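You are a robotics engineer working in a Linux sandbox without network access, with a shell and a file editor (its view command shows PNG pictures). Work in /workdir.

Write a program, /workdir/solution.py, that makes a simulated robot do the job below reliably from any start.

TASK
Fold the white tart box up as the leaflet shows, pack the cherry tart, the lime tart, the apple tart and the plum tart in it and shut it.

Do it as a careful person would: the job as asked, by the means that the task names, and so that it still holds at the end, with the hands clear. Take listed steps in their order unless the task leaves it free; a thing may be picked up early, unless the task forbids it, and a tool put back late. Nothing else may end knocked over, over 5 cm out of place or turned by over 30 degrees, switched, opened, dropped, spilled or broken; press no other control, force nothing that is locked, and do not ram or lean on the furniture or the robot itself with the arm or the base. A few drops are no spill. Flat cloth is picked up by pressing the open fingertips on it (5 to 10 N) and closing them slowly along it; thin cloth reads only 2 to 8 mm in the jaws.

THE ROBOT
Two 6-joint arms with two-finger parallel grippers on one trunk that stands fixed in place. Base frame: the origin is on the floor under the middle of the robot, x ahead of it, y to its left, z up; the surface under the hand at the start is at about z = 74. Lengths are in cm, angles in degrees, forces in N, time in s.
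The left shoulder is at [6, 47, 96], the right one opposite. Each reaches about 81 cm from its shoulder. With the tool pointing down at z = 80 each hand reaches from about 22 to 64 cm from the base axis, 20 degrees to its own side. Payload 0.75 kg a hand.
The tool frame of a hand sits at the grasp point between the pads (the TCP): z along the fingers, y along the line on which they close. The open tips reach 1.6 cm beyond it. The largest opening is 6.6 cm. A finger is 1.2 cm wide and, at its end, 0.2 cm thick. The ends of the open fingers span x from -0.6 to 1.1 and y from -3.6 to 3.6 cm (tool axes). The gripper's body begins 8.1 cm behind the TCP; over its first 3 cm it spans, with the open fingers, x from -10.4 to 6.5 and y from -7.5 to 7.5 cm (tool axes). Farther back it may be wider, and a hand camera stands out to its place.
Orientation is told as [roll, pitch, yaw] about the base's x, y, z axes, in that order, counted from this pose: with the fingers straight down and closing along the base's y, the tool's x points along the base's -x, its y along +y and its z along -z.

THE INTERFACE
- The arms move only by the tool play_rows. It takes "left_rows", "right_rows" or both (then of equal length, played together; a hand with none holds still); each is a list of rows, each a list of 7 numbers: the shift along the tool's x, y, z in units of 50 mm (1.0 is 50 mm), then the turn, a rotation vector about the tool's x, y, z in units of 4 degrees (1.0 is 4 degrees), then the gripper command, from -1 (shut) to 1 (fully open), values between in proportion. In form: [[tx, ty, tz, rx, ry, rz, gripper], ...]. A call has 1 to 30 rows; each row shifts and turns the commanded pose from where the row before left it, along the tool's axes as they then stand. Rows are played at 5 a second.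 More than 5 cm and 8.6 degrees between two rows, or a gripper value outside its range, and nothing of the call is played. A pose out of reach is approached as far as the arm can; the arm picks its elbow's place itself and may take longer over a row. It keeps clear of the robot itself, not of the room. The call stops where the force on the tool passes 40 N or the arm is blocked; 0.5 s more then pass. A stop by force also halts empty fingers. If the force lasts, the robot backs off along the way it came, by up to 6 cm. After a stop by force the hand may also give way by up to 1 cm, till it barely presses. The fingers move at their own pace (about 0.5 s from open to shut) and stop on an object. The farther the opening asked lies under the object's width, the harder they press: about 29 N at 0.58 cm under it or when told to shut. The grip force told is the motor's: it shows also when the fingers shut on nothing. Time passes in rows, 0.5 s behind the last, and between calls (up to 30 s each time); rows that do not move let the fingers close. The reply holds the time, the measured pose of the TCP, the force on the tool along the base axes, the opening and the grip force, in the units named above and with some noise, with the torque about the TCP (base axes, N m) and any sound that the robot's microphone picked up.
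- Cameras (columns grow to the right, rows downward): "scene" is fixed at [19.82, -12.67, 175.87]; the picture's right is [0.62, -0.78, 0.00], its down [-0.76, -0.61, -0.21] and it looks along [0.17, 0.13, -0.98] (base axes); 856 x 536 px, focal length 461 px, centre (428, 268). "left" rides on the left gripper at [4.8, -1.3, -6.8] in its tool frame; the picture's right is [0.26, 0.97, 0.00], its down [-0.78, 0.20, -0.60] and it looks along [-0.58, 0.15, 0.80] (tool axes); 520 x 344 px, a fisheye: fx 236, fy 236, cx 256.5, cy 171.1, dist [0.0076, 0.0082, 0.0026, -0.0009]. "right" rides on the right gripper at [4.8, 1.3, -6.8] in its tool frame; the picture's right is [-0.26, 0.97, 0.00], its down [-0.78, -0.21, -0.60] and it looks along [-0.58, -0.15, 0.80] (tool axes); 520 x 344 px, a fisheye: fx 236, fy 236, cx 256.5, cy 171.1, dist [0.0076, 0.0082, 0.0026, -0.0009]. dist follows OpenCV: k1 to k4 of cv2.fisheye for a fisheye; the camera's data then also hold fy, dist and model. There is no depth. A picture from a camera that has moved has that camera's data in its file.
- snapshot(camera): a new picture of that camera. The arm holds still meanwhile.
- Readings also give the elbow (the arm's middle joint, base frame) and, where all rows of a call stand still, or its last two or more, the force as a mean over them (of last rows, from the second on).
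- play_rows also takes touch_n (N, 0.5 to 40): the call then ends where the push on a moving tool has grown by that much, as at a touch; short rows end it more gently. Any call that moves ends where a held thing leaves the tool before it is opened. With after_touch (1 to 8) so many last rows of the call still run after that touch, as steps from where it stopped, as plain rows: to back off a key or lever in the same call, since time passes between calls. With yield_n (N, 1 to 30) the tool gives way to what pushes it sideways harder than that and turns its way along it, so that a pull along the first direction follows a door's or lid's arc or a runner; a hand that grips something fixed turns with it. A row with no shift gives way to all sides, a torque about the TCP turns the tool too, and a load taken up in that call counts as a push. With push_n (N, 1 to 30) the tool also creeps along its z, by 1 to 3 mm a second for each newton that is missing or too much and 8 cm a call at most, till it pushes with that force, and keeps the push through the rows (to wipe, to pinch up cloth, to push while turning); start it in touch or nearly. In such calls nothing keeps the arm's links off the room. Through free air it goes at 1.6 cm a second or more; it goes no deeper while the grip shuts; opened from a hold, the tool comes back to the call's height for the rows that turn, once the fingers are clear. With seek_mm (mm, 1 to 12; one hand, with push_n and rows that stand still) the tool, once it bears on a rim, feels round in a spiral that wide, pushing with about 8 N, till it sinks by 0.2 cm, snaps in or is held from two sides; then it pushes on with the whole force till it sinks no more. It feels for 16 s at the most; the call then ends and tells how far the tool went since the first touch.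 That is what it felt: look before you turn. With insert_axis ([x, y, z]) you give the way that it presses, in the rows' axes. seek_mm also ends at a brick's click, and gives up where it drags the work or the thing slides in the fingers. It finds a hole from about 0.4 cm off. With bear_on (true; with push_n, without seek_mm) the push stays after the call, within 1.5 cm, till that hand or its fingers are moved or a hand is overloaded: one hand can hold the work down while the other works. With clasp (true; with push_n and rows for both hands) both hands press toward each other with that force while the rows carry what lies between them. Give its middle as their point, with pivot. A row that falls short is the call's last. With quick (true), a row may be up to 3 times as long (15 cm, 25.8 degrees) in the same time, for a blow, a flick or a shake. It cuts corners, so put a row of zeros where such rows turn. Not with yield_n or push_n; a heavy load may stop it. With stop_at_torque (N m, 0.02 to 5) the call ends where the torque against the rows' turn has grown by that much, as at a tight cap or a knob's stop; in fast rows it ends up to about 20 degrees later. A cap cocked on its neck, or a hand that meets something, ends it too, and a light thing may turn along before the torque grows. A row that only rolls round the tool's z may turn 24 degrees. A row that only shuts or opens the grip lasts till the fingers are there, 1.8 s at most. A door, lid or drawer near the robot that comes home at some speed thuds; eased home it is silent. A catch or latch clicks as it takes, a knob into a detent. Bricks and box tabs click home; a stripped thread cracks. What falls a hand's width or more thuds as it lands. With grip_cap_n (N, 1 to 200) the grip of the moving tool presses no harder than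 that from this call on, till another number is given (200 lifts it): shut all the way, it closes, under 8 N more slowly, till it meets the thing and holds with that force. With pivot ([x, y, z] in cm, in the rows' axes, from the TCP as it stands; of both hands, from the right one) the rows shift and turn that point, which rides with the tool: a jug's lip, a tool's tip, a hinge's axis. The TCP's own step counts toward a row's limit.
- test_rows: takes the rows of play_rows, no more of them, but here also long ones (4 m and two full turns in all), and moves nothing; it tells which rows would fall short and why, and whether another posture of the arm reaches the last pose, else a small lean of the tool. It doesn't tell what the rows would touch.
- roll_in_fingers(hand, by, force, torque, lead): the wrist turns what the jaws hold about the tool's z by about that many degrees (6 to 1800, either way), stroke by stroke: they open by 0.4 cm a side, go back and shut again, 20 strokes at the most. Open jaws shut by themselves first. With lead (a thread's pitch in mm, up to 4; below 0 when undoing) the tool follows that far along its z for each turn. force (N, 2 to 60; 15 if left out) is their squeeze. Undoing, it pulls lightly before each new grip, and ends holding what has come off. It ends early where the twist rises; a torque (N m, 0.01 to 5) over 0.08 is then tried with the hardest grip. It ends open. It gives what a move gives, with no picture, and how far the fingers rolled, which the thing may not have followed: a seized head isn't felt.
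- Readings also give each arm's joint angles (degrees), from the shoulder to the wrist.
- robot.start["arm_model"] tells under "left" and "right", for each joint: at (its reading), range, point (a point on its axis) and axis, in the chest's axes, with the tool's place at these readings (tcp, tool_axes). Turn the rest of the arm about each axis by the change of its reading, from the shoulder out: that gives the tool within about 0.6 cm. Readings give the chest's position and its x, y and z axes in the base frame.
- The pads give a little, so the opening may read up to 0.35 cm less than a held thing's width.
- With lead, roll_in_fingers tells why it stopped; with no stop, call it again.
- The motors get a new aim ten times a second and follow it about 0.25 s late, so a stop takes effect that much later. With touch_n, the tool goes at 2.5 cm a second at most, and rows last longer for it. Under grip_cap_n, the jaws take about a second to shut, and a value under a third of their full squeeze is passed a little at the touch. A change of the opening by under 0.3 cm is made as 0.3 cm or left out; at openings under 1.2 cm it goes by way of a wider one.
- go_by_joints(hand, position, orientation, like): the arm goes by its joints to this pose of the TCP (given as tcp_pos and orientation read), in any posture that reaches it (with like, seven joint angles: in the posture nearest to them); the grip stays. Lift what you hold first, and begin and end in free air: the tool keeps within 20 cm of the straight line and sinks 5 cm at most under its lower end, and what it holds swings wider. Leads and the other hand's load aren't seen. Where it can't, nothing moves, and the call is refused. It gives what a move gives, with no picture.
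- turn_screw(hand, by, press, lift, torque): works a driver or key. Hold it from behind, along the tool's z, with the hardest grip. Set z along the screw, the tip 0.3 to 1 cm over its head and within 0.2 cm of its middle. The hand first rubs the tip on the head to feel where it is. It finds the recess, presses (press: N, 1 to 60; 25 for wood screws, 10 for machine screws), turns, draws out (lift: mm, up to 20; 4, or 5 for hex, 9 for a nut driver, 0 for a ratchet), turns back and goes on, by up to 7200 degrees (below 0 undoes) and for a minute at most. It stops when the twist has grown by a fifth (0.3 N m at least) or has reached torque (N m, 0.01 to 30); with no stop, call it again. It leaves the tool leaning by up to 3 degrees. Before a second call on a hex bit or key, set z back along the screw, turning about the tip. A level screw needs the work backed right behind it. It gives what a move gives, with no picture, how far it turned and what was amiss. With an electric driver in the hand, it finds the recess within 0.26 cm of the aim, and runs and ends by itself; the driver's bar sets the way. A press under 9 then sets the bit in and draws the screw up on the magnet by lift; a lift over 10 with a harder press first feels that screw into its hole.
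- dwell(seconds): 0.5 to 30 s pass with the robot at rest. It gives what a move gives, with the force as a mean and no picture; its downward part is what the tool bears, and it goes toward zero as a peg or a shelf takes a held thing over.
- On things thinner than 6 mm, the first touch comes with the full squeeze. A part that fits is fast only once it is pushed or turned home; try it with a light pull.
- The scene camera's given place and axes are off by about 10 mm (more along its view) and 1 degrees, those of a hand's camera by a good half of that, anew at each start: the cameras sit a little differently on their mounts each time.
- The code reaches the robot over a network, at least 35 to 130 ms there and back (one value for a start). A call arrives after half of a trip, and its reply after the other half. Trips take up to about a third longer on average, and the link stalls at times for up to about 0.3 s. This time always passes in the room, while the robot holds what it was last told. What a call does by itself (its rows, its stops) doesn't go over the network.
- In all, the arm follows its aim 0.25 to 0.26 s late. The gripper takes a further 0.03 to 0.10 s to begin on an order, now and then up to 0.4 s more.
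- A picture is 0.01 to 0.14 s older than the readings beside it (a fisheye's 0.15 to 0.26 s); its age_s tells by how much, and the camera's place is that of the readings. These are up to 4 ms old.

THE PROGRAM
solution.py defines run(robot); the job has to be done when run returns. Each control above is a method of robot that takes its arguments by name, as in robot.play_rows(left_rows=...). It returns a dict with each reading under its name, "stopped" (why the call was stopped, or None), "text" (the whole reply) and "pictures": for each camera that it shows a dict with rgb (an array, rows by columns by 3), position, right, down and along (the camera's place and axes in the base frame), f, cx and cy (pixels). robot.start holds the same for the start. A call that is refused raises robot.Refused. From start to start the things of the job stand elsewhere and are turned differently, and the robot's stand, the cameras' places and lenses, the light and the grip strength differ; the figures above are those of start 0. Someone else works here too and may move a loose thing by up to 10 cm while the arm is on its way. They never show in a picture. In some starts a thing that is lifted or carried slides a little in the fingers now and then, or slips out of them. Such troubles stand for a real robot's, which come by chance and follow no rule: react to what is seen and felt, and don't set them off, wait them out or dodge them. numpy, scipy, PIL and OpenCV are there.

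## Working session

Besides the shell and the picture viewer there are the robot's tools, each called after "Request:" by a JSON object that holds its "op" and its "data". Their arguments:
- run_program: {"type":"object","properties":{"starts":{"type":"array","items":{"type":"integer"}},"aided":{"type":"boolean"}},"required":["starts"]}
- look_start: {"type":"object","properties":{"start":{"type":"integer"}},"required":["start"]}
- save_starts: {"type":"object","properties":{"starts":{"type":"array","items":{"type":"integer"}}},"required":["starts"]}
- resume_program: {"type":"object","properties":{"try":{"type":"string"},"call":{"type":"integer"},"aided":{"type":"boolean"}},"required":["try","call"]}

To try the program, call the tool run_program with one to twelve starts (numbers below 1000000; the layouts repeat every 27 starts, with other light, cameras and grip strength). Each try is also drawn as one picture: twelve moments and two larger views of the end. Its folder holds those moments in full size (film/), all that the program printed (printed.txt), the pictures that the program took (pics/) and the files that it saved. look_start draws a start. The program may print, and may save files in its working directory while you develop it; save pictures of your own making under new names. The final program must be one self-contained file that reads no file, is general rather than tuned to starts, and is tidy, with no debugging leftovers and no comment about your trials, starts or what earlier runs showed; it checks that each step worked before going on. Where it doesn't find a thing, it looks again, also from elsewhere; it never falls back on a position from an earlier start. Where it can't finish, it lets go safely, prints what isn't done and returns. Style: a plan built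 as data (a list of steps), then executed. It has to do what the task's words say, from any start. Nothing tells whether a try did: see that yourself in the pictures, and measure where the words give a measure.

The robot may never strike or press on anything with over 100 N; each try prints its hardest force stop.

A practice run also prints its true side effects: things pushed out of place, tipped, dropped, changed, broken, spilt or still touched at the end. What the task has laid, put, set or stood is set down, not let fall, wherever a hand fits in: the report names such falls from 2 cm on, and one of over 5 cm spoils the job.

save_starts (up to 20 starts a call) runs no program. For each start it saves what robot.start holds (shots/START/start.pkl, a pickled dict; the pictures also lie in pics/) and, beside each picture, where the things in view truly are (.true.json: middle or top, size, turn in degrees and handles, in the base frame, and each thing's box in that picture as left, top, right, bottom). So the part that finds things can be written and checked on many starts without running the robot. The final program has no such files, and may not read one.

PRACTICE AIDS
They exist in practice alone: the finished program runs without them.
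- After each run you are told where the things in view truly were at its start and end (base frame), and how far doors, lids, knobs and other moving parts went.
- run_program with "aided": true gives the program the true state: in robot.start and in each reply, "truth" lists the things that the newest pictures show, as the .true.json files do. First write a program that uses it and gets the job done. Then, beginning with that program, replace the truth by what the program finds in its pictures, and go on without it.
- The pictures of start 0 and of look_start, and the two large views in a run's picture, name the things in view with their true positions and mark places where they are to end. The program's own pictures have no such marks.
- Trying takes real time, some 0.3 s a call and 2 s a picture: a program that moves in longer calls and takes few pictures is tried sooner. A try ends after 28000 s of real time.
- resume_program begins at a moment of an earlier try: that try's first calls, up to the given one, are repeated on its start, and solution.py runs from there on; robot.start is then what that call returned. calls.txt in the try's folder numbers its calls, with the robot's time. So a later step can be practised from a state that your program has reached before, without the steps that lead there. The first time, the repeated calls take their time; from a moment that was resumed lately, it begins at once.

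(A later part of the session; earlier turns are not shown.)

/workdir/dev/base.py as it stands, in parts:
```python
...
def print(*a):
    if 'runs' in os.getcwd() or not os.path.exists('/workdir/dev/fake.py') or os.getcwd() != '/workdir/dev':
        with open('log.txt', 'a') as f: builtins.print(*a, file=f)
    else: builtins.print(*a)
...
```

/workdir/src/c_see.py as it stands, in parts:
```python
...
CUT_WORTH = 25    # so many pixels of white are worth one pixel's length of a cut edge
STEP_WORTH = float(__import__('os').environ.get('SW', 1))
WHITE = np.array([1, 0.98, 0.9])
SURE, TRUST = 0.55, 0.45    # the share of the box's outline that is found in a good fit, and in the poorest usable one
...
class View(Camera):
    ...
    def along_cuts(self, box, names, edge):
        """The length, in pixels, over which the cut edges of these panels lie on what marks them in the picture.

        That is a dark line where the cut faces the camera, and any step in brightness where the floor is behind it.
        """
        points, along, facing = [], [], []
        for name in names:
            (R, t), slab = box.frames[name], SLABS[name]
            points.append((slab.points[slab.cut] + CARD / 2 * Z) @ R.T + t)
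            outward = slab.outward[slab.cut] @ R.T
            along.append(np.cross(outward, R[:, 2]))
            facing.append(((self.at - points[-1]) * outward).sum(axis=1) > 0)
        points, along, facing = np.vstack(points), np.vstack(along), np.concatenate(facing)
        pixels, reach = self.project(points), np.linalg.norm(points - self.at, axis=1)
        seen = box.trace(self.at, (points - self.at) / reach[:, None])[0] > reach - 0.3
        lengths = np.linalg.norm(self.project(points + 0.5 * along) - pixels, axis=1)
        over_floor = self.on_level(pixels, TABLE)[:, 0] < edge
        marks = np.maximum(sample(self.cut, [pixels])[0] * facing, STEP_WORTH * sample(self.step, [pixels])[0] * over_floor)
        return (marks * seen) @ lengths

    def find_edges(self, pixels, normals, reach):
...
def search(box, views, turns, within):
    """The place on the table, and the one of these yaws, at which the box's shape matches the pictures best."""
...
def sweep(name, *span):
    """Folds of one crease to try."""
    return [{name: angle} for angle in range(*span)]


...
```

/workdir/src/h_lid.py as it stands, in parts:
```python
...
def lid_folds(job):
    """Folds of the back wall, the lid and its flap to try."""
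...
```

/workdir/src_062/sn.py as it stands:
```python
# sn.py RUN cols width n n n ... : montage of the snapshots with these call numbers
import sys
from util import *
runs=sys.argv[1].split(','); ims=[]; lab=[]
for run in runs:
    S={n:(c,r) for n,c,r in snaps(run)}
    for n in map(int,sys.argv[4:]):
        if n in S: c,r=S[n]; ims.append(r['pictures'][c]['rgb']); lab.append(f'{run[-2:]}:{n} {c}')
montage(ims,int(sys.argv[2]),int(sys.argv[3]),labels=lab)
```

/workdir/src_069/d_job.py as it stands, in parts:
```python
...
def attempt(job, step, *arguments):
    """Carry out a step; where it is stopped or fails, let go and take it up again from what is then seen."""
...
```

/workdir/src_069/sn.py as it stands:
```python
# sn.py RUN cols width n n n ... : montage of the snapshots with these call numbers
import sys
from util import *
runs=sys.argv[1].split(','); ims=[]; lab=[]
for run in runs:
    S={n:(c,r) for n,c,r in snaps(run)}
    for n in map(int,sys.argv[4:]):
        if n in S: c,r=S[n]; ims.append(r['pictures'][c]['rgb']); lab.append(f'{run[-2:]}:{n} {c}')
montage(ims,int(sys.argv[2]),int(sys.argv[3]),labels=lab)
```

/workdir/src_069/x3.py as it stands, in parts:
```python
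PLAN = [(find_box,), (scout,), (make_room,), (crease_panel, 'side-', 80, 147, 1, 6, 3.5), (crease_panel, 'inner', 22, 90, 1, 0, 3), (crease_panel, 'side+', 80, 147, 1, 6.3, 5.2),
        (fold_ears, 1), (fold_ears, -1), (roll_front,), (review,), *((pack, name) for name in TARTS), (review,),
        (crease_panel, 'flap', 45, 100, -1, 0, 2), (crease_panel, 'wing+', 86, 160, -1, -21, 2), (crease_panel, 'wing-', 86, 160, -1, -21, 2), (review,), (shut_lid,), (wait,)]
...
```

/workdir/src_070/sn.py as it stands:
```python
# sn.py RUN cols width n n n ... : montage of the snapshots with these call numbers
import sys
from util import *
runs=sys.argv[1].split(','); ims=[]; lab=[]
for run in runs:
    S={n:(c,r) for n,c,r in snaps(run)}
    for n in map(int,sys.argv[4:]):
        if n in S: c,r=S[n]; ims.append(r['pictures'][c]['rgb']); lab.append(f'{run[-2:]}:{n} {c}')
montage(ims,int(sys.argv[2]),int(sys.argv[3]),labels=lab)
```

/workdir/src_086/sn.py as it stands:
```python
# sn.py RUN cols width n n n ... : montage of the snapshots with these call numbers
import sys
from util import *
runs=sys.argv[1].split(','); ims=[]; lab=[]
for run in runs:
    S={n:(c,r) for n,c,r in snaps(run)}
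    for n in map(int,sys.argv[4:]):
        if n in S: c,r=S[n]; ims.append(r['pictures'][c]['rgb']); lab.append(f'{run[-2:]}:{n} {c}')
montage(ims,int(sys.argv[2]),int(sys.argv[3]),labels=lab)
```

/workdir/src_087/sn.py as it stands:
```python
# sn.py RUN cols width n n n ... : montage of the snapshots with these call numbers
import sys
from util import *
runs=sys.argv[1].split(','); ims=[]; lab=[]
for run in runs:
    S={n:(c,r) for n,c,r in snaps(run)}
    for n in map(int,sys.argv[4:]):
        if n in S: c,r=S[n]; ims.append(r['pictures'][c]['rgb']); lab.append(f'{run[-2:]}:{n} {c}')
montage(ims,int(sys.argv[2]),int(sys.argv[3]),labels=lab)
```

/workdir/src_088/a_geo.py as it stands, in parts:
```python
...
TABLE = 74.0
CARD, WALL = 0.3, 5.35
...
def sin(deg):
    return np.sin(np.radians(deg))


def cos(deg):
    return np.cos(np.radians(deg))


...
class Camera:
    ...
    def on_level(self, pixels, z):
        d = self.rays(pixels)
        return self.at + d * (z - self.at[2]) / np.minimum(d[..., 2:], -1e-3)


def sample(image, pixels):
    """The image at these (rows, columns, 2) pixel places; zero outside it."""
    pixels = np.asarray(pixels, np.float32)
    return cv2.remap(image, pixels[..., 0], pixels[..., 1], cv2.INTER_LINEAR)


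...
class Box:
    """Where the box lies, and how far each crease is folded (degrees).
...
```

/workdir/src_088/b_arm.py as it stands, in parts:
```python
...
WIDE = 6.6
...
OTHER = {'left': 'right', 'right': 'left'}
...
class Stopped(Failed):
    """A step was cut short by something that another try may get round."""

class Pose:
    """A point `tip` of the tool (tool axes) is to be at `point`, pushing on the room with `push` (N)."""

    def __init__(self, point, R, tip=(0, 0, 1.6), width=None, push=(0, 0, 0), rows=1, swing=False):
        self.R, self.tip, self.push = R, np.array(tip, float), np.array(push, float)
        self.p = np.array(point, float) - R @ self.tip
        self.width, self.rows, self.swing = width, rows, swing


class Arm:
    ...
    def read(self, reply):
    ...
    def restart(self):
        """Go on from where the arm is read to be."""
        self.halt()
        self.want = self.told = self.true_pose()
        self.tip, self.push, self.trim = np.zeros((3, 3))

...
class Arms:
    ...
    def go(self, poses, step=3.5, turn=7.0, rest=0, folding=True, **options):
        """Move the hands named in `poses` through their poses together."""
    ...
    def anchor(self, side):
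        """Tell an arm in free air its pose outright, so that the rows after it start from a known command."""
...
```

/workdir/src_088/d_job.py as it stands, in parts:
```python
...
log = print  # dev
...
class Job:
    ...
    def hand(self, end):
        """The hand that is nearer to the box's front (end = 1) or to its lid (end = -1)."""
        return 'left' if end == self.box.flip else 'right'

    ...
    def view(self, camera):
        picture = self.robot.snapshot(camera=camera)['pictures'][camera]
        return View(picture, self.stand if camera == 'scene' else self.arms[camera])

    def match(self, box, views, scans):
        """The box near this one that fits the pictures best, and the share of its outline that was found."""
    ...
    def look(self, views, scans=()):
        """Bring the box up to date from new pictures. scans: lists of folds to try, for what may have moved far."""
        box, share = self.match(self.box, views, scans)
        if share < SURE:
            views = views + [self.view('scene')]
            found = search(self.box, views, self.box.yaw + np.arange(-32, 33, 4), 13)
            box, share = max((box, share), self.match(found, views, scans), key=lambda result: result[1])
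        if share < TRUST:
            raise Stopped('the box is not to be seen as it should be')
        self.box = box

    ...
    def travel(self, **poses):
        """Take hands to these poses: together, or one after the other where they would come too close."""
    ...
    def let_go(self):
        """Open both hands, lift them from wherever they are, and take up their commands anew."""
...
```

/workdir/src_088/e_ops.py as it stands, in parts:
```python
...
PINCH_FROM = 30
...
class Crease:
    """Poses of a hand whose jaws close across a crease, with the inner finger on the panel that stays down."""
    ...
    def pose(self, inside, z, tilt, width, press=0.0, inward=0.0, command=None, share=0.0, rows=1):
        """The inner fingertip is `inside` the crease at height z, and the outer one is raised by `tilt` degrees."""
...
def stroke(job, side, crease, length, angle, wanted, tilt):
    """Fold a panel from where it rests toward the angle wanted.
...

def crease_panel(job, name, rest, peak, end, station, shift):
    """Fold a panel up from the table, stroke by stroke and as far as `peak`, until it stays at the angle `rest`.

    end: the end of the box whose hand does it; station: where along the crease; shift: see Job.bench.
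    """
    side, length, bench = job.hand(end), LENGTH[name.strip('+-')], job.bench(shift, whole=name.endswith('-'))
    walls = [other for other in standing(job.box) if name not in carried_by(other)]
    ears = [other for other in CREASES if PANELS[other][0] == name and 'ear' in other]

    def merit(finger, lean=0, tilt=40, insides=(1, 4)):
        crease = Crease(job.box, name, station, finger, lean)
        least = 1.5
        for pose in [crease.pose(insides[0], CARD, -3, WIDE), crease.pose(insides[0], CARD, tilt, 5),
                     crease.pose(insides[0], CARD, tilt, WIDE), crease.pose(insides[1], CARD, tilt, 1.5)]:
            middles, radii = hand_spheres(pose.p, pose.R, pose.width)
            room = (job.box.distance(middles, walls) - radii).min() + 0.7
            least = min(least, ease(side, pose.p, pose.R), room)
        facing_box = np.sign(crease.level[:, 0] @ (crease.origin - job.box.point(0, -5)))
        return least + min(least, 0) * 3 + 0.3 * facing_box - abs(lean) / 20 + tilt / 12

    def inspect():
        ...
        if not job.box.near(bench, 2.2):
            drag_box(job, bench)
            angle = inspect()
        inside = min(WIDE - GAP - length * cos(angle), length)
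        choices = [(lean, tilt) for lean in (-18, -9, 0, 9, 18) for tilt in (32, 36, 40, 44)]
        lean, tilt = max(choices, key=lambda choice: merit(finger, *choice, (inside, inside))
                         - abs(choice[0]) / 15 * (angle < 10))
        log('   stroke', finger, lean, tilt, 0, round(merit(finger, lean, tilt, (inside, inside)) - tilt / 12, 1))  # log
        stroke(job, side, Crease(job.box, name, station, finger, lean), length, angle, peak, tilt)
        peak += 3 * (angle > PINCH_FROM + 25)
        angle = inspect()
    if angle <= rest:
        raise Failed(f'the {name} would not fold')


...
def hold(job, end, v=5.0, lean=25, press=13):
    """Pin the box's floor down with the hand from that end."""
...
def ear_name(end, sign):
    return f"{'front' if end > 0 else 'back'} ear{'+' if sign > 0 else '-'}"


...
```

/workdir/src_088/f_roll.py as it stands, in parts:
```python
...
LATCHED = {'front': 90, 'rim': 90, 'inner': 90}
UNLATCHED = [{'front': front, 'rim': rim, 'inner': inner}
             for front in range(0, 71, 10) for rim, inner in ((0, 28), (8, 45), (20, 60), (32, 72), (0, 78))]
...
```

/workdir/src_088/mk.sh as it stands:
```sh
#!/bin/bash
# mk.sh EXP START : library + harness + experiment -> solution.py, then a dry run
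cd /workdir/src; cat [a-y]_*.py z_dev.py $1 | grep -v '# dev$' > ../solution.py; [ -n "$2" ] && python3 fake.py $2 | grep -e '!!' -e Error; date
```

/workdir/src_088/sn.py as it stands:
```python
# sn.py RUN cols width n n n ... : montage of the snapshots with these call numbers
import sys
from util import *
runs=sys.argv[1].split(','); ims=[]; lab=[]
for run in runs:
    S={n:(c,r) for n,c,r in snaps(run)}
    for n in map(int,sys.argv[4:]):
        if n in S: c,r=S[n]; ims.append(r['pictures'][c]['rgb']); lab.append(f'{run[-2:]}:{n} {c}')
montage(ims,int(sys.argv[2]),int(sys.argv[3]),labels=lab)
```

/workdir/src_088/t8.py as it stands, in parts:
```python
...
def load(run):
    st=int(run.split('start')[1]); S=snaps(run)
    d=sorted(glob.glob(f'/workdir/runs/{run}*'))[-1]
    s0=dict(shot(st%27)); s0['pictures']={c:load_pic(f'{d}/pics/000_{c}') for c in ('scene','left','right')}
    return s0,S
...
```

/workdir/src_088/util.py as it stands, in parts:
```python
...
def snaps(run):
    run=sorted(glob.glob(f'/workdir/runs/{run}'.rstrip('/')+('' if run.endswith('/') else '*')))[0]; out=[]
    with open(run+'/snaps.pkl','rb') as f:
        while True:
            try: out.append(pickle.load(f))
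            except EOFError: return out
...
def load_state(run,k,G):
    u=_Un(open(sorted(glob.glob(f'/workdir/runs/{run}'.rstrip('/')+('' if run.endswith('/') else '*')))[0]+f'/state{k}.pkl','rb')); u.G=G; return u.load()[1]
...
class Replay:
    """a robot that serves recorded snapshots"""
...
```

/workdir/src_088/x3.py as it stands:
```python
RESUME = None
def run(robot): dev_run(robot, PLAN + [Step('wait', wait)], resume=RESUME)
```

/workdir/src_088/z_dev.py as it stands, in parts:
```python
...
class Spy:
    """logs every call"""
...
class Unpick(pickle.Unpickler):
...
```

```bash
cd /workdir/src; cat f_roll.py h_lid.py
```

```text
from e_ops import *  # dev


# ---------------------------------------------------------------- the front wall

LATCHED = {'front': 90, 'rim': 90, 'inner': 90}
UNLATCHED = [{'front': front, 'rim': rim, 'inner': inner}
             for front in range(0, 71, 10) for rim, inner in ((0, 28), (8, 45), (20, 60), (32, 72), (0, 78))]
SQUARE = {'side+': 89, 'side-': 89, 'front ear+': 90, 'front ear-': 90}
LIGHT_PINCH = 5    # N: holds the inner wall in, yet lets it slide down
RIDGE = 5.6    # the rim's height while the tabs stand on their slots


def astride(job, v, z, lean, width, push=(0, 0, 0), finger=-1, **more):
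    """The front hand, closing across the front wall, with its inner (-1) or outer (1) fingertip at (v, z)."""
    return Stance(job.box, 0, -90, lean).at(3.4, v, z, width, (0, finger, 0), push, **more)


def raise_front(job):
    """Push the front wall upright, ending with the jaws open about it and the inner wall."""
    side, fold = job.hand(1), job.box.fold

    def lifting(radius, angle, lean, width, finger, inward=0.0):
        out, along = np.array([[0, cos(angle), sin(angle)], [0, -sin(angle), cos(angle)]])
        _, v, z = radius * out + [0, 8.15, CARD / 2]
        return astride(job, v, z, lean, width, 2.5 * along - inward * out, finger)

    if fold['front'] < 25:    # bear on the inner wall close to its crease: farther out it would fold by itself
        job.travel(**{side: astride(job, 22, 6, 40, 0.1)})
        way = [astride(job, v, z, 40, 0.1) for v, z in ((20.3, 2.4), (19.1, 0.9), (15.5, 0.7))]
        way += [lifting(6, angle, 40, 0.1, -1, 3) for angle in (5, 12, 22, 34, 47)]
        way += [lifting(radius, angle, 45, width, -1, inward) for radius, angle, width, inward in
                ((6, 64, 1.5, 3), (6.1, 81, 2.5, 2), (7.4, 92, 3.8, 0), (8.7, 100, 5, 0))]
    else:
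        way = [lifting(4.2, angle, 42, WIDE, 1) for angle in np.linspace(fold['front'] - 18, 75, 5)]
        job.travel(**{side: Pose(way[0].p, way[0].R, (0, 0, 6), WIDE)})
    job.arms.go({side: way}, step=1, grip_cap_n=200)
    job.view(OTHER[side])  # log


def roll_over(job):
    """Turn the inner wall down over the ears, and pinch it to the front wall."""
    side = job.hand(1)

    def rolling(v, z, lean, outside, push):
        return astride(job, v, z, lean, (outside - v) / cos(lean), push)

    way = [rolling(5.2, 8.1, 43, 9.1, (0, -2, -3))] if job.box.fold['front'] < 25 else []
    job.arms.go({side: way + [rolling(4.4, 6.8, 35, 9.0, (0, -1, -4)), rolling(4.1, 5.4, 22, 8.9, (0, 0, -4))]}, step=1)
    job.view(OTHER[side])  # log
    job.arms.go({side: [rolling(4.4, 3.6, 10, 8.75, (0, 1, -4)), rolling(5.2, 2.5, 3, 8.55, (0, 1, -5))]},
                step=0.6, rest=1)
    job.view(OTHER[side])  # log
    for _ in range(6):
        z = max(job.tip(side)[2] - 2, 1.3)
        width = job.arms[side].opening
        way = [] if width < 2.6 else [astride(job, 6, z + 0.5, 0, 2.4, (0, 0, -5), rows=2)]
        job.arms.go({side: way + [astride(job, 7.3, z, 0, 1.0, (0, 0, -6), command=0, rows=8)]})
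        job.view(OTHER[side])  # log
        if job.arms[side].opening < 0.5:
            raise Stopped('the front wall is not in the jaws')
        if job.arms[side].opening < 1.1:
            return
        width = job.arms[side].opening + 0.6
        job.arms.go({side: [astride(job, 8.5 - width, max(job.tip(side)[2] - 0.8, 2), 0, width, rows=3)]}, rest=1)
    raise Stopped('the inner wall would not go down over the ears')


def press_rim(job):
    """While the front hand lightly pinches the wall, press on its rim with the other till both tabs have clicked."""
    front, side, stance, clicks = job.hand(1), job.hand(-1), Stance(job.box, 120, 30, 35), job.arms.clicks

    def pinch_lightly():
        apart = astride(job, 7.0, 1.5, 0, 1.6, (0, 0, -2), rows=4)
        shut = astride(job, 7.3, 1.5, 0, 1.0, (0, 0, -2), command=0, rows=6)
        for first in (200, 200, LIGHT_PINCH):    # the full squeeze brings the inner wall over its slots
            job.arms.go({front: [apart, shut]}, rest=1, grip_cap_n=first)
            job.arms.go({front: [shut]}, grip_cap_n=LIGHT_PINCH)
            if job.arms[front].squeeze < 12:
                return

    def on_rim(v, z, down=0.0, rows=1):
        return stance.at(-5.3, v, z, 0, push=-down * Z, rows=rows)

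    job.arms.go({side: [raised(job.arms[side].here(), TABLE + 8)]})
    pinch_lightly()
    job.arms.go({side: [stance.at(-5, -5, 9, 0), stance.at(-6.5, 3, 9, 0), on_rim(7.6, 7.5)]}, rest=1)
    v = job.tip(front)[1] - 0.25
    for _ in range(3):
        job.arms.settle(side, on_rim(v, RIDGE + 1), step=1)
        job.arms.go({side: [on_rim(v, RIDGE, rows=3), on_rim(v, RIDGE, 3, rows=2)]}, rest=1)
        for force in (10, 17, 23, 28):
            job.arms.go({side: [on_rim(v, RIDGE, force, rows=4)]}, rest=1)
            job.view(side)  # log
            _, reached, z = job.tip(side)
            if z < RIDGE - 0.6 or force > 20 and job.arms.clicks >= clicks + 2:
                break
        job.arms.go({side: [on_rim(reached, z, rows=3), on_rim(reached, RIDGE + 1.5)]}, step=1)
        if job.arms.clicks >= clicks + 2:
            break
        if z < RIDGE - 0.6:
            v += 0.45 * np.sign(v - reached)
        pinch_lightly()
    job.arms.go({side: [stance.at(-6, 6, 9, 0), stance.at(-5, -4, 12, 0)],
                 front: [astride(job, 6.5, 1.8, 0, 2.7, rows=5), astride(job, 6.5, 9, 0, 2.7)]},
                step=2, rest=2, grip_cap_n=200)


def pinning(job, v, z, down=0.0):
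    """The front hand, with the back of a finger on the rim."""
    return Stance(job.box, 0, -90, 55).at(1.5, v, z, 0.1, push=-down * Z, rows=2)


def roll_front(job):
    """Fold the front wall up and its inner wall down over the ears, until the tabs hold."""
    def standing_up():
        job.survey([UNLATCHED + [LATCHED]])
        return job.box.fold['rim'] > 65

    for _ in until(standing_up, 4, 'the front wall would not latch'):
        if job.box.fold['front'] < 5:
            drag_box(job, job.bench(nearest=41))
        job.park(job.hand(1))
        hold(job, -1, 5.5, 30)
        raise_front(job)
        roll_over(job)
        press_rim(job)
    job.box = job.box.but(LATCHED | SQUARE)
    for force in (25, 28):
        job.travel(**{job.hand(1): pinning(job, 6.8, 8)})
        job.arms.go({job.hand(1): [pinning(job, 6.8, 5.5), *[pinning(job, 6.8, 5.3, force)] * 3,
                                   pinning(job, 6.8, 5.6), pinning(job, 8, 9)]}, step=2)
        if job.arms.clicks >= 2:
            break
from g_pack import *  # dev


# ---------------------------------------------------------------- the lid

TUCK = 112
LID_REACH = 20.35    # from the back wall's crease to the flap's, with both flat
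SHUT = {'back': 89, 'lid': 92, 'flap': 87}


def lid_folds(job):
    """Folds of the back wall, the lid and its flap to try."""
    flap = np.clip(job.box.fold['flap'], 45, 60)
    open_ones = [{'back': back, 'lid': lid, 'flap': flap} for back in range(0, 91, 10)
                 for lid in range(-36, min(back + 25, 73), 12) if lid >= -back - 4 and (lid >= 0 or back < 60)]
    ajar = [{'back': 85, 'lid': lid, 'flap': flap} for lid, flap in ((77, 92), (84, 92), (84, 40), (90, 10))]
    return open_ones + ajar + [SHUT]


def lid_angle(box):
    """How far the lid's end has come round the back wall's crease."""
    R, t = box.frames['lid']
    _, v, z = box.local(R @ [0, -28.5, 0] + t)
    return atan2(z, -8.15 - v)


def pin_rim(job, other):
    """Pin the box by its rim, and bring the back hand to the pose `other`."""
    front = job.hand(1)
    job.travel(**{front: pinning(job, 6.8, 8), OTHER[front]: other})
    job.arms.go({front: [pinning(job, 6.8, 5.4), pinning(job, 6.8, 5.2, 14)]}, step=2, rest=1)


def raise_lid(job):
    """Swing the lid up by a wing, so that it stays high enough for a finger to get under it."""
    front, back = job.hand(1), job.hand(-1)
    start, top, end = np.array([[job.box.fold['back'], job.box.fold['lid']], [78, 4], [28, 0]])

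    def on_wing(folds, width, out=0.0):
        wall, lid, depth = folds[0], sum(folds), 2.0 + out
        return Stance(job.box, 90, 90, max(44 - lid, -25)).at(
            -7.65, -8.15 - 5.1 * cos(wall) - 9.5 * cos(lid) + depth * sin(lid),
            CARD / 2 + 5.1 * sin(wall) + 9.5 * sin(lid) + depth * cos(lid), width)

    pin_rim(job, on_wing(start, 3, 5))
    job.arms.go({back: [on_wing(start, 3)]}, step=2, rest=1)
    job.arms.go({back: [on_wing(start, 0)] * 5 + [on_wing(folds, 0) for folds in np.linspace(start, top, 17)]},
                rest=2, grip_cap_n=14)
    job.view(front)  # log
    job.arms.go({back: [on_wing(folds, 0) for folds in np.linspace(top, end, 8)] + [on_wing(end, 2.5)] * 3
                 + [on_wing(end, 2.5, 4)]})
    job.view(front)  # log
    job.arms.go({front: [pinning(job, 6.8, 5.6), pinning(job, 8, 9)]}, step=2)
    job.box = job.box.but({'back': 25, 'lid': 0})


def pusher(job, v, z, lean, width, push=(0, 0, 0), u=-1.5):
    """The back hand, with its upper fingertip at (v, z)."""
    return Stance(job.box, 0, 90, lean).at(u, v, z, width, (0, 1, 0), push)


def closing(job, angle, behind=0.0, above=0.0):
    """The back hand with one finger behind the back wall and the other on the lid, which is folded by this angle."""
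    return pusher(job, -8.3 + 6.1 * sin(angle) - behind, WALL + 6.1 * cos(angle) + above, min(93 - angle, 60), 6.4,
                  (0, 1.5 * cos(angle), -1.5 * sin(angle)))


def swing_lid(job):
    """Push the back wall upright and the lid most of the way over, while the front hand pins the box."""
    back, start = job.hand(-1), lid_angle(job.box)

    def lifting(radius, angle, along, lean, width):
        return pusher(job, -8.15 - radius * cos(angle), CARD / 2 + radius * sin(angle), lean, width,
                      (0, along * sin(angle), along * cos(angle)))

    def under_edge(angle, lean, off=0.0):
        slope = lean - 18
        return pusher(job, -8.15 - LID_REACH * cos(angle) + 3.5 * sin(slope) - off,
                      LID_REACH * sin(angle) - 3.5 * cos(slope) + 0.6 * off, lean, 0.1, u=-5.5)

    if start < 42:
        way = [under_edge(start, 32, 3), under_edge(start, 45, 0.9), under_edge(start + 3, 47),
               under_edge((start + 49) / 2, 48), under_edge(46, 48), lifting(17, 52, 1.5, 48, 3)]
    else:
        way = [lifting(17, min(start - 15, 55), 0, 48, 3)]
    way += [lifting(15, 65, 2, 52, 6.4), lifting(13, 78, 2, 56, 6.4)] + [closing(job, angle) for angle in (0, 15, 30)]
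    pin_rim(job, Pose(way[0].p, way[0].R, (0, 0, 2), way[0].width))
    job.arms.go({back: way}, step=1.5, grip_cap_n=200)
    job.view(OTHER[back])  # log
    job.arms.go({back: [closing(job, angle) for angle in (38, 46, 54, 61)]}, step=1)
    job.view(OTHER[back])  # log
    job.arms.go({OTHER[back]: [pinning(job, 6.8, 5.9), pinning(job, 12, 7.5), pinning(job, 13, 13)]}, step=2)


def cover_lid(job, angle):
    """Bring the back hand onto a lid that is nearly down."""
    back = job.hand(-1)
    job.travel(**{back: closing(job, angle, 2, 4), OTHER[back]: pinning(job, 13, 13)})
    job.arms.go({back: [closing(job, angle, 2), closing(job, angle)]}, step=1, grip_cap_n=200)


def tuck_flap(job, start):
    """Pinch the flap in toward the lid, which is folded by `start`, and lead it down behind the front wall."""
    front, back, flap = job.hand(1), job.hand(-1), min(job.box.fold['flap'], 90)

    def tucking(angle, fold, inward=0.0, above=0.0):
        def on_lid(s, out):
            return np.array([-8.15 + s * sin(angle) - out * cos(angle) - inward,
                             5.25 + s * cos(angle) + out * sin(angle) + above])

        upper = on_lid(np.interp(fold, (70, 110), (14.3, 13.7)), CARD / 2)
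        lower = on_lid(15.25 + 2.5 * cos(fold) + CARD / 2 * sin(fold), CARD / 2 * cos(fold) - 2.5 * sin(fold))
        across = lower - upper
        lean = atan2(-across[1], across[0])
        return Stance(job.box, 0, -90, lean).at(1.5, *lower, np.linalg.norm(across), (0, 1, 0),
                                                (0, -1.5 * (inward > 0), -1.0 * (above == 0)))

    job.arms.go({front: [tucking(start, flap, above=4.5)]}, step=2, rest=2)
    job.view(front)  # log
    job.arms.go({front: [tucking(start - 2, flap, above=1), tucking(start, flap)]}, step=1)
    job.view(back)  # log
    job.arms.go({front: [tucking(start, *both) for both in np.linspace((flap, 0), (TUCK, 0.5), 5)[1:]]}, step=0.5)
    for inward in (0.5, 1.0, 1.5):
        job.arms.settle(front, tucking(max(start, 69), TUCK, inward), within=0.25, step=0.5)
        job.view(back)  # log
        tucked = tucking(78, TUCK - 4, inward)
        job.arms.go({front: [tucking(max(start, 73), TUCK, inward), tucked],
                     back: [closing(job, max(start - 4, 66)), closing(job, 72)]}, step=0.5, rest=1)
        job.view(back)  # log
        went_in = job.arms[front].miss(tucked)[2] > -0.7
        job.arms.go({back: [closing(job, 80 if went_in else 62)]}, step=0.5)
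        if went_in:
            break
    job.arms.go({front: [Pose(tucked.p, tucked.R, (0, 0, 2)), Pose(tucked.p, tucked.R, (0, 0, 6))]}, step=1)
    job.arms[front].trim = np.zeros(3)
    job.view(front)  # log
    return went_in


def press_lid(job):
    """Press the lid home, its flap being in."""
    front, back = job.hand(1), job.hand(-1)

    def pressing(z, down=0.0):
        return Stance(job.box, 0, -90, 28).at(1.5, 6.0, z, 0.1, push=-down * Z, rows=3)

    job.arms.go({back: [closing(job, 85), closing(job, 90), closing(job, 90)]}, step=0.3)
    job.view(front)  # log
    job.arms.go({front: [pressing(9.5), pressing(6.5), pressing(5.2, 4)]}, step=1)
    job.view(back)  # log
    job.arms.go({front: [pressing(5.6), pressing(12)]}, step=2)


def shut_lid(job):
    """Bring the lid over and tuck its flap in, until it stays shut."""
    def shut():
        job.travel(**{job.hand(1): Stance(job.box, -90, -90, 25).at(-2, 17, 13, WIDE),
                      job.hand(-1): Stance(job.box, 50, 50, 10).at(-11, -24, 19, WIDE)})
        job.look([job.view(side) for side in SIGN], [lid_folds(job)])
        return job.box.fold['back'] + job.box.fold['lid'] > 174 and job.box.fold['flap'] > 65

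    for _ in until(shut, 6, 'the lid would not stay shut'):
        over = job.box.fold['back'] + job.box.fold['lid'] - 90
        if lid_angle(job.box) < 12:
            drag_box(job, job.bench(2.8))
            raise_lid(job)
            continue
        if over < 60:
            swing_lid(job)
        else:
            cover_lid(job, min(over, 72))
        if tuck_flap(job, np.clip(over, 66, 74)):
            press_lid(job)
        job.arms.go({job.hand(-1): [pusher(job, -3, 8, 8, 6.4), pusher(job, -4.5, 12, 10, 6.4)]}, step=2, rest=2)
        job.view(job.hand(-1))  # log


def push_back(job):
    """Where the shut box stands out over the table's edge, push it back onto the table."""
    def overhang():
        return job.edge - job.box.point(-8.3, 0)[0]

    for _ in until(lambda: overhang() < 1.5, 3, 'the box would not slide back from the edge'):
        side, stance, by = job.hand(1), Stance(job.box, 0, 0, 12), overhang() + 1
        job.park(OTHER[side])
        job.travel(**{side: stance.at(-11.5, 0, 9, WIDE)})
        way = (-11.5, 2), (by - 9, 2), (by - 12, 2), (by - 12, 9)
        job.arms.go({side: [stance.at(u, 0, z, WIDE) for u, z in way]}, step=1)
        job.box = Box(job.box.x + by, job.box.y, job.box.yaw, job.box.fold)
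        shut_lid(job)
```

```bash
cd /workdir/src; cat > t92.py <<'E'
# replay the scans of the ear, front and lid steps and compare with what was seen then
import sys,re,ast
from t51 import *
import d_job
d_job.log=lambda *a:None
def cases(folder):
    L=open(folder+'/log.txt').read().splitlines(); step=None; shots=[]; prior=None; last=''
    for l in L:
        m=re.match(r"STEP (\d+) .* (\w+) (\[.*\])",l)
        if m: step=(int(m[1]),m[2],ast.literal_eval(m[3])); shots=[]
        m=re.match(r" +\[(\d+)\] (\w+) TRUTH .*(\{.*\})",l)
        if m: shots.append(int(m[1]))
        elif re.match(r"\[\d+\]",l): shots.append(None); last=l
        m=re.match(r" +SEE \[(.*)\] (\{.*\}) ([\d.]+)",l)
        if m:
            box=Box(*map(float,m[1].split()),ast.literal_eval(m[2]))
            z=float(re.search(r'want \[(.*?)\]',last)[1].split()[2])
            if step[1] in ('fold_ears','roll_front','shut_lid') and len(shots)>=2 and None not in shots[-2:] and z>12.5:
                yield step,shots[-2:],prior,box
            prior=box; shots=[]
def test(folder):
    run=folder.split('/')[-1]+'/'; S={n:(n,c,r) for n,c,r in snaps(run)}; out=[]
    for step,ns,prior,box in cases(folder):
        job=load_state(run,step[0],G); Replay(job,[S[n] for n in ns]); job.box=prior
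        views=[job.view(S[n][1]) for n in ns]
        scans={'fold_ears':lambda:[sweep(ear_name(step[2][0],s),-48,116,4) for s in (1,-1)],'roll_front':lambda:[UNLATCHED+[LATCHED]],'shut_lid':lambda:[lid_folds(job)]}[step[1]]()
        new,share=job.match(prior,views,scans)
        k=max((k for f in scans for k in f[0]),key=lambda k:abs(new.fold[k]-box.fold[k]))
        out.append((step[1],ns[0],k,box.fold[k],new.fold[k]))
    return run,out
if __name__=='__main__':
    from multiprocessing import Pool
    folders=[f for g in sys.argv[1:] for f in sorted(glob.glob('/workdir/runs/'+g))]
    with Pool(2) as p:
        for run,out in p.imap(test,folders):
            print(run,len(out),[(s,c,k,round(o),round(n)) for s,c,k,o,n in out if abs(n-o)>4])
E
export OMP_NUM_THREADS=1; time SW=0.5 python3 t92.py '088_start*' '087_start*'
```

```text
088_start1162/ 10 [('fold_ears', 288, 'front ear-', 72, 0)]
088_start1167/ 9 []
088_start1169/ 9 []
088_start1172/ 0 []
088_start1173/ 9 []
088_start1175/ 9 []
088_start1176/ 9 []
088_start1177/ 9 []
088_start1182/ 9 []
088_start1183/ 9 []
088_start1184/ 9 [('fold_ears', 264, 'front ear-', 8, -6)]
088_start1208/ 6 []
087_start1135/ 6 []
087_start1136/ 9 []
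087_start1138/ 9 []
087_start1139/ 9 []
087_start1141/ 9 []
087_start1144/ 9 []
087_start1149/ 9 []
087_start1151/ 9 [('shut_lid', 618, 'lid', 6, 2)]
087_start1154/ 6 []
087_start1158/ 9 []
087_start1160/ 9 []
087_start1181/ 9 [('shut_lid', 680, 'lid', -6, 14)]
real	0m58.429s
user	1m48.774s
sys	0m1.867s
```

```bash
cd /workdir/src; grep -A3 -E "^ +\[288\]" ../runs/088_start1162/log.txt | cut -c1-300;  grep -A3 -E "^ +\[264\]" ../runs/088_start1184/log.txt | cut -c1-300; grep -A3 -E "^ +\[680\]" ../runs/087_start1181/log.txt | cut -c1-400; export OMP_NUM_THREADS=1;  SW=0 python3 t92.py 088_start1162 088_start1184 087_start1181; SW=0.25 python3 t92.py 088_start1162 088_start1184 087_start1181;  SW=0.25 python3 t91.py side-,wing- 088_start1208;  SW=0.1 python3 t91.py side-,wing- 088_start1208
```

```text
   [288] left TRUTH ([39.7, 5.9, 74.2], 3.0, 0) {'inner': 30.5, 'side-': 79.8, 'front ear+': -2.8, 'back ear+': -2.7}
   [289] right TRUTH ([39.7, 5.9, 74.2], 3.0, 0) {'inner': 30.5, 'side-': 79.8, 'front ear+': -2.8, 'back ear+': -2.7}
   SEE [40.12  5.01  2.52] {'inner': 32.2, 'side+': 82.7, 'front ear+': -2.6, 'back ear+': -1.4, 'side-': 79.2, 'front ear-': 71.6} 0.66
[290] t=376 l want [-0.  11.   2.8] off [-0.21  0.09 -0.03] r [ 0.1 -0.   0.4] F [-2.  1.  2.] T [ 0.01  0.04 -0.03] w 2.98 gf 0.1
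   [264] left TRUTH ([38.6, 4.5, 74.1], 3.0, 0) {'inner': 28.2, 'side-': 82.1, 'front ear-': -5.7, 'back ear-': -5.6}
   [265] right TRUTH ([38.6, 4.5, 74.1], 3.0, 0) {'inner': 28.2, 'side-': 82.1, 'front ear-': -5.7, 'back ear-': -5.6}
   SEE [37.87  4.75  3.45] {'inner': 29.6, 'side+': 81.7, 'back ear+': 1.2, 'side-': 81.2, 'front ear-': 8.0, 'back ear-': -5.0} 0.66
[266] t=358 l want [-0.  11.   2.8] off [ 0.    0.07 -0.15] r [-0.1 -0.   0.3] F [1. 0. 2.] T [0.07 0.02 0.01] w 3.0 gf 0.1
   [680] left TRUTH ([40.3, 2.6, 74.1], 2.0, 0) {'front': 89.4, 'rim': 88.8, 'inner': 90.4, 'flap': 55.4, 'side-': 89.2, 'wing+': 92.8, 'wing-': 90.4, 'front ear+': 89.6, 'front ear-': 89.6}
   [681] right TRUTH ([40.3, 2.6, 74.1], 2.0, 0) {'front': 89.4, 'rim': 88.8, 'inner': 90.4, 'flap': 55.4, 'side-': 89.2, 'wing+': 92.8, 'wing-': 90.4, 'front ear+': 89.6, 'front ear-': 89.6}
   SEE [41.03  2.8   1.11] {'front': 87.6, 'rim': 90.6, 'inner': 90.0, 'back': 29.4, 'lid': -6.3, 'flap': 56.8, 'side+': 91.0, 'wing+': 93.8, 'front ear+': 90.0, 'back ear+': 92.4, 'side-': 89.9, 'wing-': 89.7, 'front ear-': 90.0, 'back ear-': 90.4} 0.58
[682] t=968 l want [1.95 8.11 8.92] off [-0.05  0.06  0.17] r [ 0.1 -0.2 -0. ] F [-3.  1.  1.] T [ 0.06 -0.07 -0.06] w 0.0 gf 25.7
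088_start1162/ 10 []
088_start1184/ 9 []
087_start1181/ 9 []
088_start1162/ 10 [('fold_ears', 288, 'front ear-', 72, 0)]
088_start1184/ 9 [('fold_ears', 264, 'front ear-', 8, -6)]
087_start1181/ 9 [('shut_lid', 680, 'lid', -6, 14)]
088_start1208/ 0:+0/+1 14:-0/-0 23:+0/+0 33:-0/-0 74:-0/-0 81:-0/-0 0:+46/+1 0:+44/+1 0:+43/+1 0:+48/+1 0:+47/+1 0:+46/+0 0:+36/+1 0:+21/+0 1:+31/-1 0:+20/+0 1:+18/+1 0:+20/+0 0:+2/-0 22:-1/-0 31:+0/+0
21 mean [20.19  0.45] >6 [12  0] >12 [12  0]
088_start1208/ 0:+0/+1 14:-0/-0 23:+0/+0 33:-0/-0 74:-0/-0 81:-0/-0 0:+46/+1 0:+44/+1 0:+43/+3 0:+48/+3 0:+47/+1 0:+46/+3 0:+36/+1 0:+21/+0 1:+31/-1 0:+20/+3 1:+18/+1 0:+20/+3 0:+2/+2 22:-1/-1 31:+0/+0
21 mean [20.19  1.19] >6 [12  0] >12 [12  0]
```

```bash
cd /workdir/src; awk '/STEP 19/{f=1} f' ../runs/087_start1181/log.txt | grep -E "STEP|SEE|TRUTH|RETRY|!!" | cut -c1-400 | sed -E "s/'(front|rim|inner|side.|front ear.|back ear.|wing.)': [-0-9.]+,? ?//g" | head -30; python3 sn.py 087_start1181/ 2 700 680 681
```

```text
STEP 19 after call 663 t=929 shut_lid []
   [665] left TRUTH ([46.3, 2.8, 74.1], 2.0, 0) {'flap': 55.7, }
   [666] right TRUTH ([46.3, 2.8, 74.1], 2.0, 0) {'flap': 55.7, }
   SEE [46.94  3.07  1.49] {'flap': 54.7, } 0.83
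   [669] left TRUTH ([40.1, 2.6, 74.1], 1.0, 0) {}
   [670] right TRUTH ([40.1, 2.6, 74.1], 1.0, 0) {}
   SEE [40.78  2.94  1.09] {'flap': 55.1, } 0.9
   [675] left TRUTH ([40.3, 2.6, 74.4], 2.0, 2) {'lid': 4.0, 'flap': 55.4, }
   [677] left TRUTH ([40.3, 2.6, 74.1], 2.0, 0) {'flap': 55.4, }
   [680] left TRUTH ([40.3, 2.6, 74.1], 2.0, 0) {'flap': 55.4, }
   [681] right TRUTH ([40.3, 2.6, 74.1], 2.0, 0) {'flap': 55.4, }
   SEE [41.03  2.8   1.11] {'back': 29.4, 'lid': -6.3, 'flap': 56.8, } 0.58
   [685] left TRUTH ([40.3, 2.5, 74.1], 2.0, 0) {'back': 90.6, 'lid': 27.9, }
   [687] left TRUTH ([40.3, 2.5, 74.1], 2.0, 0) {'back': 90.6, 'lid': 57.4, 'flap': 55.3, }
   [690] left TRUTH ([40.3, 2.6, 74.1], 2.0, 0) {'back': 90.5, 'lid': 58.2, 'flap': 55.3, }
   [692] right TRUTH ([40.3, 2.5, 74.1], 2.0, 0) {'back': 90.5, 'lid': 65.4, 'flap': 56.4, }
   [696] right TRUTH ([40.5, 2.5, 74.1], 1.0, 0) {'back': 87.2, 'lid': 72.1, 'flap': 112.4, }
   [698] right TRUTH ([40.4, 2.3, 74.1], 1.0, 0) {'back': 86.6, 'lid': 82.2, 'flap': 105.0, }
   [701] left TRUTH ([40.4, 2.2, 74.1], 1.0, 0) {'back': 86.8, 'lid': 84.4, 'flap': 91.9, }
   [703] left TRUTH ([40.4, 2.2, 74.1], 1.0, 0) {'back': 87.4, 'lid': 91.3, 'flap': 88.2, }
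   [705] right TRUTH ([40.4, 2.2, 74.1], 1.0, 0) {'back': 88.3, 'lid': 93.9, 'flap': 86.0, }
   [708] right TRUTH ([40.4, 2.2, 74.1], 1.0, 0) {'back': 87.9, 'lid': 94.3, 'flap': 85.5, }
   [710] left TRUTH ([40.4, 2.2, 74.1], 1.0, 0) {'lid': 94.3, 'flap': 85.5, }
   [711] right TRUTH ([40.4, 2.2, 74.1], 1.0, 0) {'lid': 94.3, 'flap': 85.5, }
   SEE [41.16  2.55  1.19] {'back': 89.0, 'lid': 92.9, 'flap': 87.0, } 0.74
STEP 20 after call 711 t=1006 push_back []
   [716] left TRUTH ([45.0, 2.6, 74.1], 2.0, 0) {'lid': 94.5, 'flap': 85.3, }
   [717] right TRUTH ([45.0, 2.6, 74.1], 2.0, 0) {'lid': 94.5, 'flap': 85.3, }
   SEE [45.74  2.89  2.64] {'back': 89.0, 'lid': 92.9, 'flap': 87.0, } 0.67
STEP 21 after call 717 t=1020 wait []
(1400, 463)
```

View /tmp/m.png

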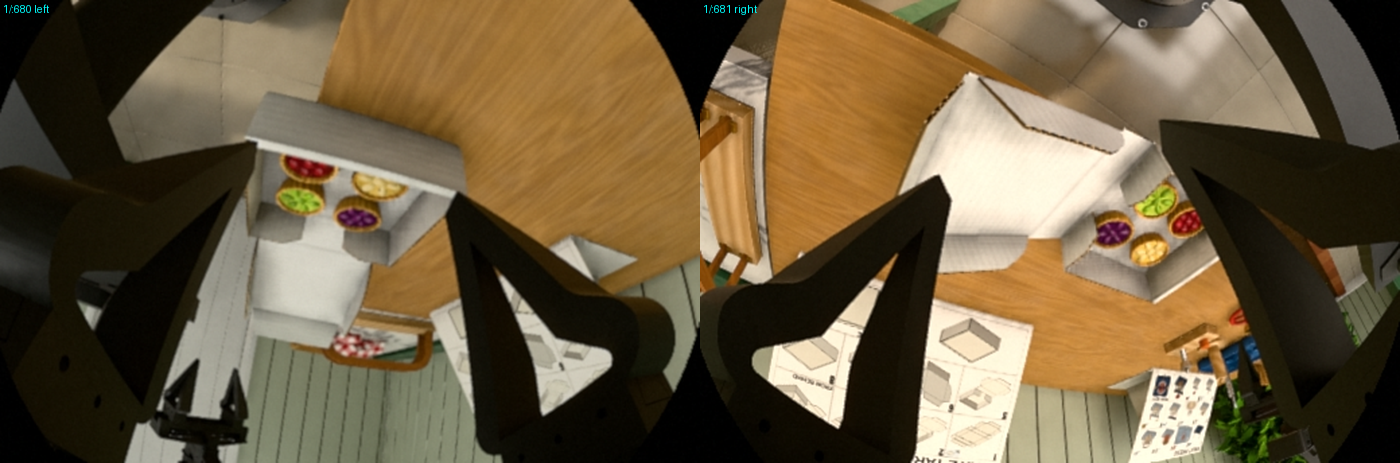

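```bash
cd /workdir/src; python3 - <<'E'
s=open('c_see.py').read()
s=s.replace("STEP_WORTH = float(__import__('os').environ.get('SW', 1))\n","")
s=s.replace('''        over_floor = self.on_level(pixels, TABLE)[:, 0] < edge
        marks = np.maximum(sample(self.cut, [pixels])[0] * facing, STEP_WORTH * sample(self.step, [pixels])[0] * over_floor)
        return (marks * seen) @ lengths
''','''        over_floor = self.on_level(pixels, TABLE)[:, 0] < edge
        cut, step = (sample(image, [pixels])[0] for image in (self.cut, self.step))
        return (np.maximum(cut * facing, 0.35 * step * over_floor) * seen) @ lengths
''')
s=s.replace("points, along, facing = [], [], []","points, along, shown = [], [], []").replace("facing.append(","shown.append(").replace("points, along, facing = np.vstack(points), np.vstack(along), np.concatenate(facing)","points, along, shown = np.vstack(points), np.vstack(along), np.concatenate(shown)").replace("cut * facing","cut * shown")
open('c_see.py','w').write(s)

s=open('b_arm.py').read()
s=s.replace('''class Pose:''','''class Unseen(Stopped):
    """The pictures do not show the box lying on the table as it should."""


class Pose:''')
open('b_arm.py','w').write(s)

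s=open('d_job.py').read()
s=s.replace("raise Stopped('the box is not to be seen as it should be')","raise Unseen('the box is not to be seen as it should be')")
open('d_job.py','w').write(s)

s=open('e_ops.py').read()
s=s.replace('''def crease_panel(job''','''def pull_out(job, end, crease, inside, tilt):
    """Free a fingertip that has caught in a crease and lifted the blank: lay it back, pin it and draw the finger out."""
    side = job.hand(end)
    job.travel(**{side: crease.pose(inside, 8, tilt, WIDE)})
    job.arms.go({side: [crease.pose(inside, CARD + 0.3, tilt, WIDE)]}, step=1.5)
    hold(job, -end, 7, 35)
    job.view(OTHER[side])  # log
    job.arms.go({side: [crease.pose(inside + 4 * sin(tilt), 4 * cos(tilt), tilt, WIDE)]}, step=0.8)
    job.view(OTHER[side])  # log


def crease_panel(job''')
s=s.replace('''        stroke(job, side, Crease(job.box, name, station, finger, lean), length, angle, peak, tilt)
        peak += 3 * (angle > PINCH_FROM + 25)
        angle = inspect()
''','''        crease = Crease(job.box, name, station, finger, lean)
        stroke(job, side, crease, length, angle, peak, tilt)
        peak += 3 * (angle > PINCH_FROM + 25)
        try:
            angle = inspect()
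        except Unseen:
            if not job.packed:
                pull_out(job, end, crease, inside, tilt)
            raise
''')
open('e_ops.py','w').write(s)
E
cat > x20.py <<'E'
def run(robot):
    n, job = Unpick(open('/workdir/runs/088_start1172/state5.pkl', 'rb')).load()
    spy = Spy(robot, 227); job.robot = job.arms.robot = spy; spy.frame = lambda: job.box
    job.box = Box(39.95, 5.42, 0.67, {'inner': 31.4, 'side-': 80.8})
    S = []
    with open('/workdir/runs/088_start1172/snaps.pkl', 'rb') as f:
        while not S or S[-1][0] < 227: S.append(pickle.load(f))
    for side, arm in job.arms.arm.items():
        arm.read(S[-1][2]); arm.restart(); arm.width = WIDE; job.arms.anchor(side)
    try:
        pull_out(job, 1, Crease(job.box, 'side+', 6.3, -1, 0), 0.95, 44)
    except Stopped as e: log('STOPPED', e)
    job.let_go()
    job.view('scene')
    attempt(job, PLAN[5])
    job.view('scene')
E
./mk.sh x3.py 15; ./mk.sh x20.py; sed -n 220,230p ../runs/088_start1172/calls.txt | cut -c1-150
```

```text
!! sim time 1025.6000000000013
!! rows 511 55527001b9203228e18d89101eebb993
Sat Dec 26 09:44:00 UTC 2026
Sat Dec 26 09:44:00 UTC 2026
220 305.1 s snapshot
221 307.8 s play_rows
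222 309.7 s play_rows
223 309.8 s snapshot
224 311.2 s play_rows
225 311.4 s snapshot
226 311.6 s snapshot
227 312.0 s snapshot
228 315.7 s play_rows
229 316.6 s go_by_joints
230 319.0 s play_rows
```

Request:
{"op": "resume_program", "data": {"try": "088_start1172", "call": 227, "aided": true}}

```text
start 1172: the program ran to its end; ended at 417 s after 76 calls; force stops 0; side effects: none; picture: runs/089_start1172/film.png
truly, at the start (base frame, cm): white tart box middle [47.1, -0.4, 74.1], turned -166.0 degrees; cherry tart middle [39.6, 27.2, 74.9], turned 133.0 degrees; white tart box inside top [47.2, -0.6, 74.3], turned -166.0 degrees; lime tart middle [37.4, -30.0, 74.9], turned -157.0 degrees; apple tart middle [65.7, 15.0, 74.9], turned 24.0 degrees; plum tart middle [58.5, -39.4, 74.9], turned -131.0 degrees; white tart box right lid wing middle [43.0, -23.4, 74.1], turned to 0.0 degrees (shut 90.0, open 0.0); white tart box lid middle [52.3, -20.7, 74.1], turned to 0.0 degrees (shut 90.0, open 0.0); white tart box right back ear middle [39.4, -13.4, 74.1], turned to 0.0 degrees (shut 90.0, open 0.0); white tart box lid flap middle [54.7, -30.1, 74.1], turned to 0.0 degrees (shut 90.0, open 0.0); white tart box back wall middle [49.8, -10.8, 74.1], turned to -0.0 degrees (shut 90.0, open 0.0); white tart box left lid wing middle [61.7, -18.6, 74.1], turned to 0.0 degrees (shut 90.0, open 0.0); white tart box right front ear middle [34.1, 7.4, 74.1], turned to -0.0 degrees (shut 90.0, open 0.0); white tart box right side middle [36.7, -3.0, 74.1], turned to -0.0 degrees (shut 90.0, open 0.0); white tart box left back ear middle [60.1, -8.1, 74.1], turned to 0.0 degrees (shut 90.0, open 0.0); basket handle middle [60.0, -51.8, 80.6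], turned 0.0 degrees
truly, at the end (base frame, cm): white tart box middle [38.5, 5.2, 74.1], turned -173.0 degrees; cherry tart middle [45.5, 30.3, 74.9], turned 150.0 degrees; white tart box inside top [38.5, 5.0, 74.3], turned -173.0 degrees; lime tart middle [38.7, -37.6, 74.9], turned -172.0 degrees; apple tart middle [65.7, 15.0, 74.9], turned 24.0 degrees; plum tart middle [58.5, -39.4, 74.9], turned -131.0 degrees; white tart box left front ear middle [45.9, 16.9, 76.7], turned to -4.1 degrees (shut 90.0, open 0.0); white tart box left side middle [46.9, 6.2, 76.7], turned to 82.5 degrees (shut 90.0, open 0.0); white tart box front wall middle [37.3, 15.9, 74.2], turned to 0.2 degrees (shut 90.0, open 0.0); white tart box wall top middle [36.9, 18.7, 74.2], turned to 0.6 degrees (shut 90.0, open 0.0); white tart box inner wall middle [36.6, 21.2, 75.4], turned to 28.5 degrees (shut 90.0, open 0.0); white tart box right front ear middle [28.7, 14.9, 76.7], turned to -0.4 degrees (shut 90.0, open 0.0); white tart box right side middle [30.0, 4.2, 76.7], turned to 80.8 degrees (shut 90.0, open 0.0); white tart box left back ear middle [48.3, -4.4, 76.7], turned to -4.1 degrees (shut 90.0, open 0.0); white tart box back wall middle [39.7, -5.5, 74.1], turned to -0.0 degrees (shut 90.0, open 0.0); white tart box right back ear middle [31.2, -6.4, 76.7], turned to -0.3 degrees (shut 90.0, open 0.0)
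truly, parts that move: white tart box right lid wing turns from 90 (shut) to 0 (open) degrees: 0 at the start, 0 to 0.4 on the way, 0.3 at the end; white tart box lid turns from 90 (shut) to 0 (open) degrees: 0 at the start, -1.3 to 0.1 on the way, 0.1 at the end; white tart box right back ear turns from 90 (shut) to 0 (open) degrees: 0 at the start, -15 to 0 on the way, -0.3 at the end; white tart box lid flap turns from 90 (shut) to 0 (open) degrees: 0 at the start, 0 to 0.1 on the way, 0.1 at the end; white tart box back wall turns from 90 (shut) to 0 (open) degrees: -0 at the start, -2.1 to 0.4 on the way, -0 at the end; white tart box left lid wing turns from 90 (shut) to 0 (open) degrees: 0 at the start, 0 to 0.3 on the way, 0.3 at the end; white tart box right front ear turns from 90 (shut) to 0 (open) degrees: -0 at the start, -15.1 to 0.1 on the way, -0.4 at the end; white tart box right side turns from 90 (shut) to 0 (open) degrees: -0 at the start, -0 to 141.9 on the way, 80.8 at the end
```

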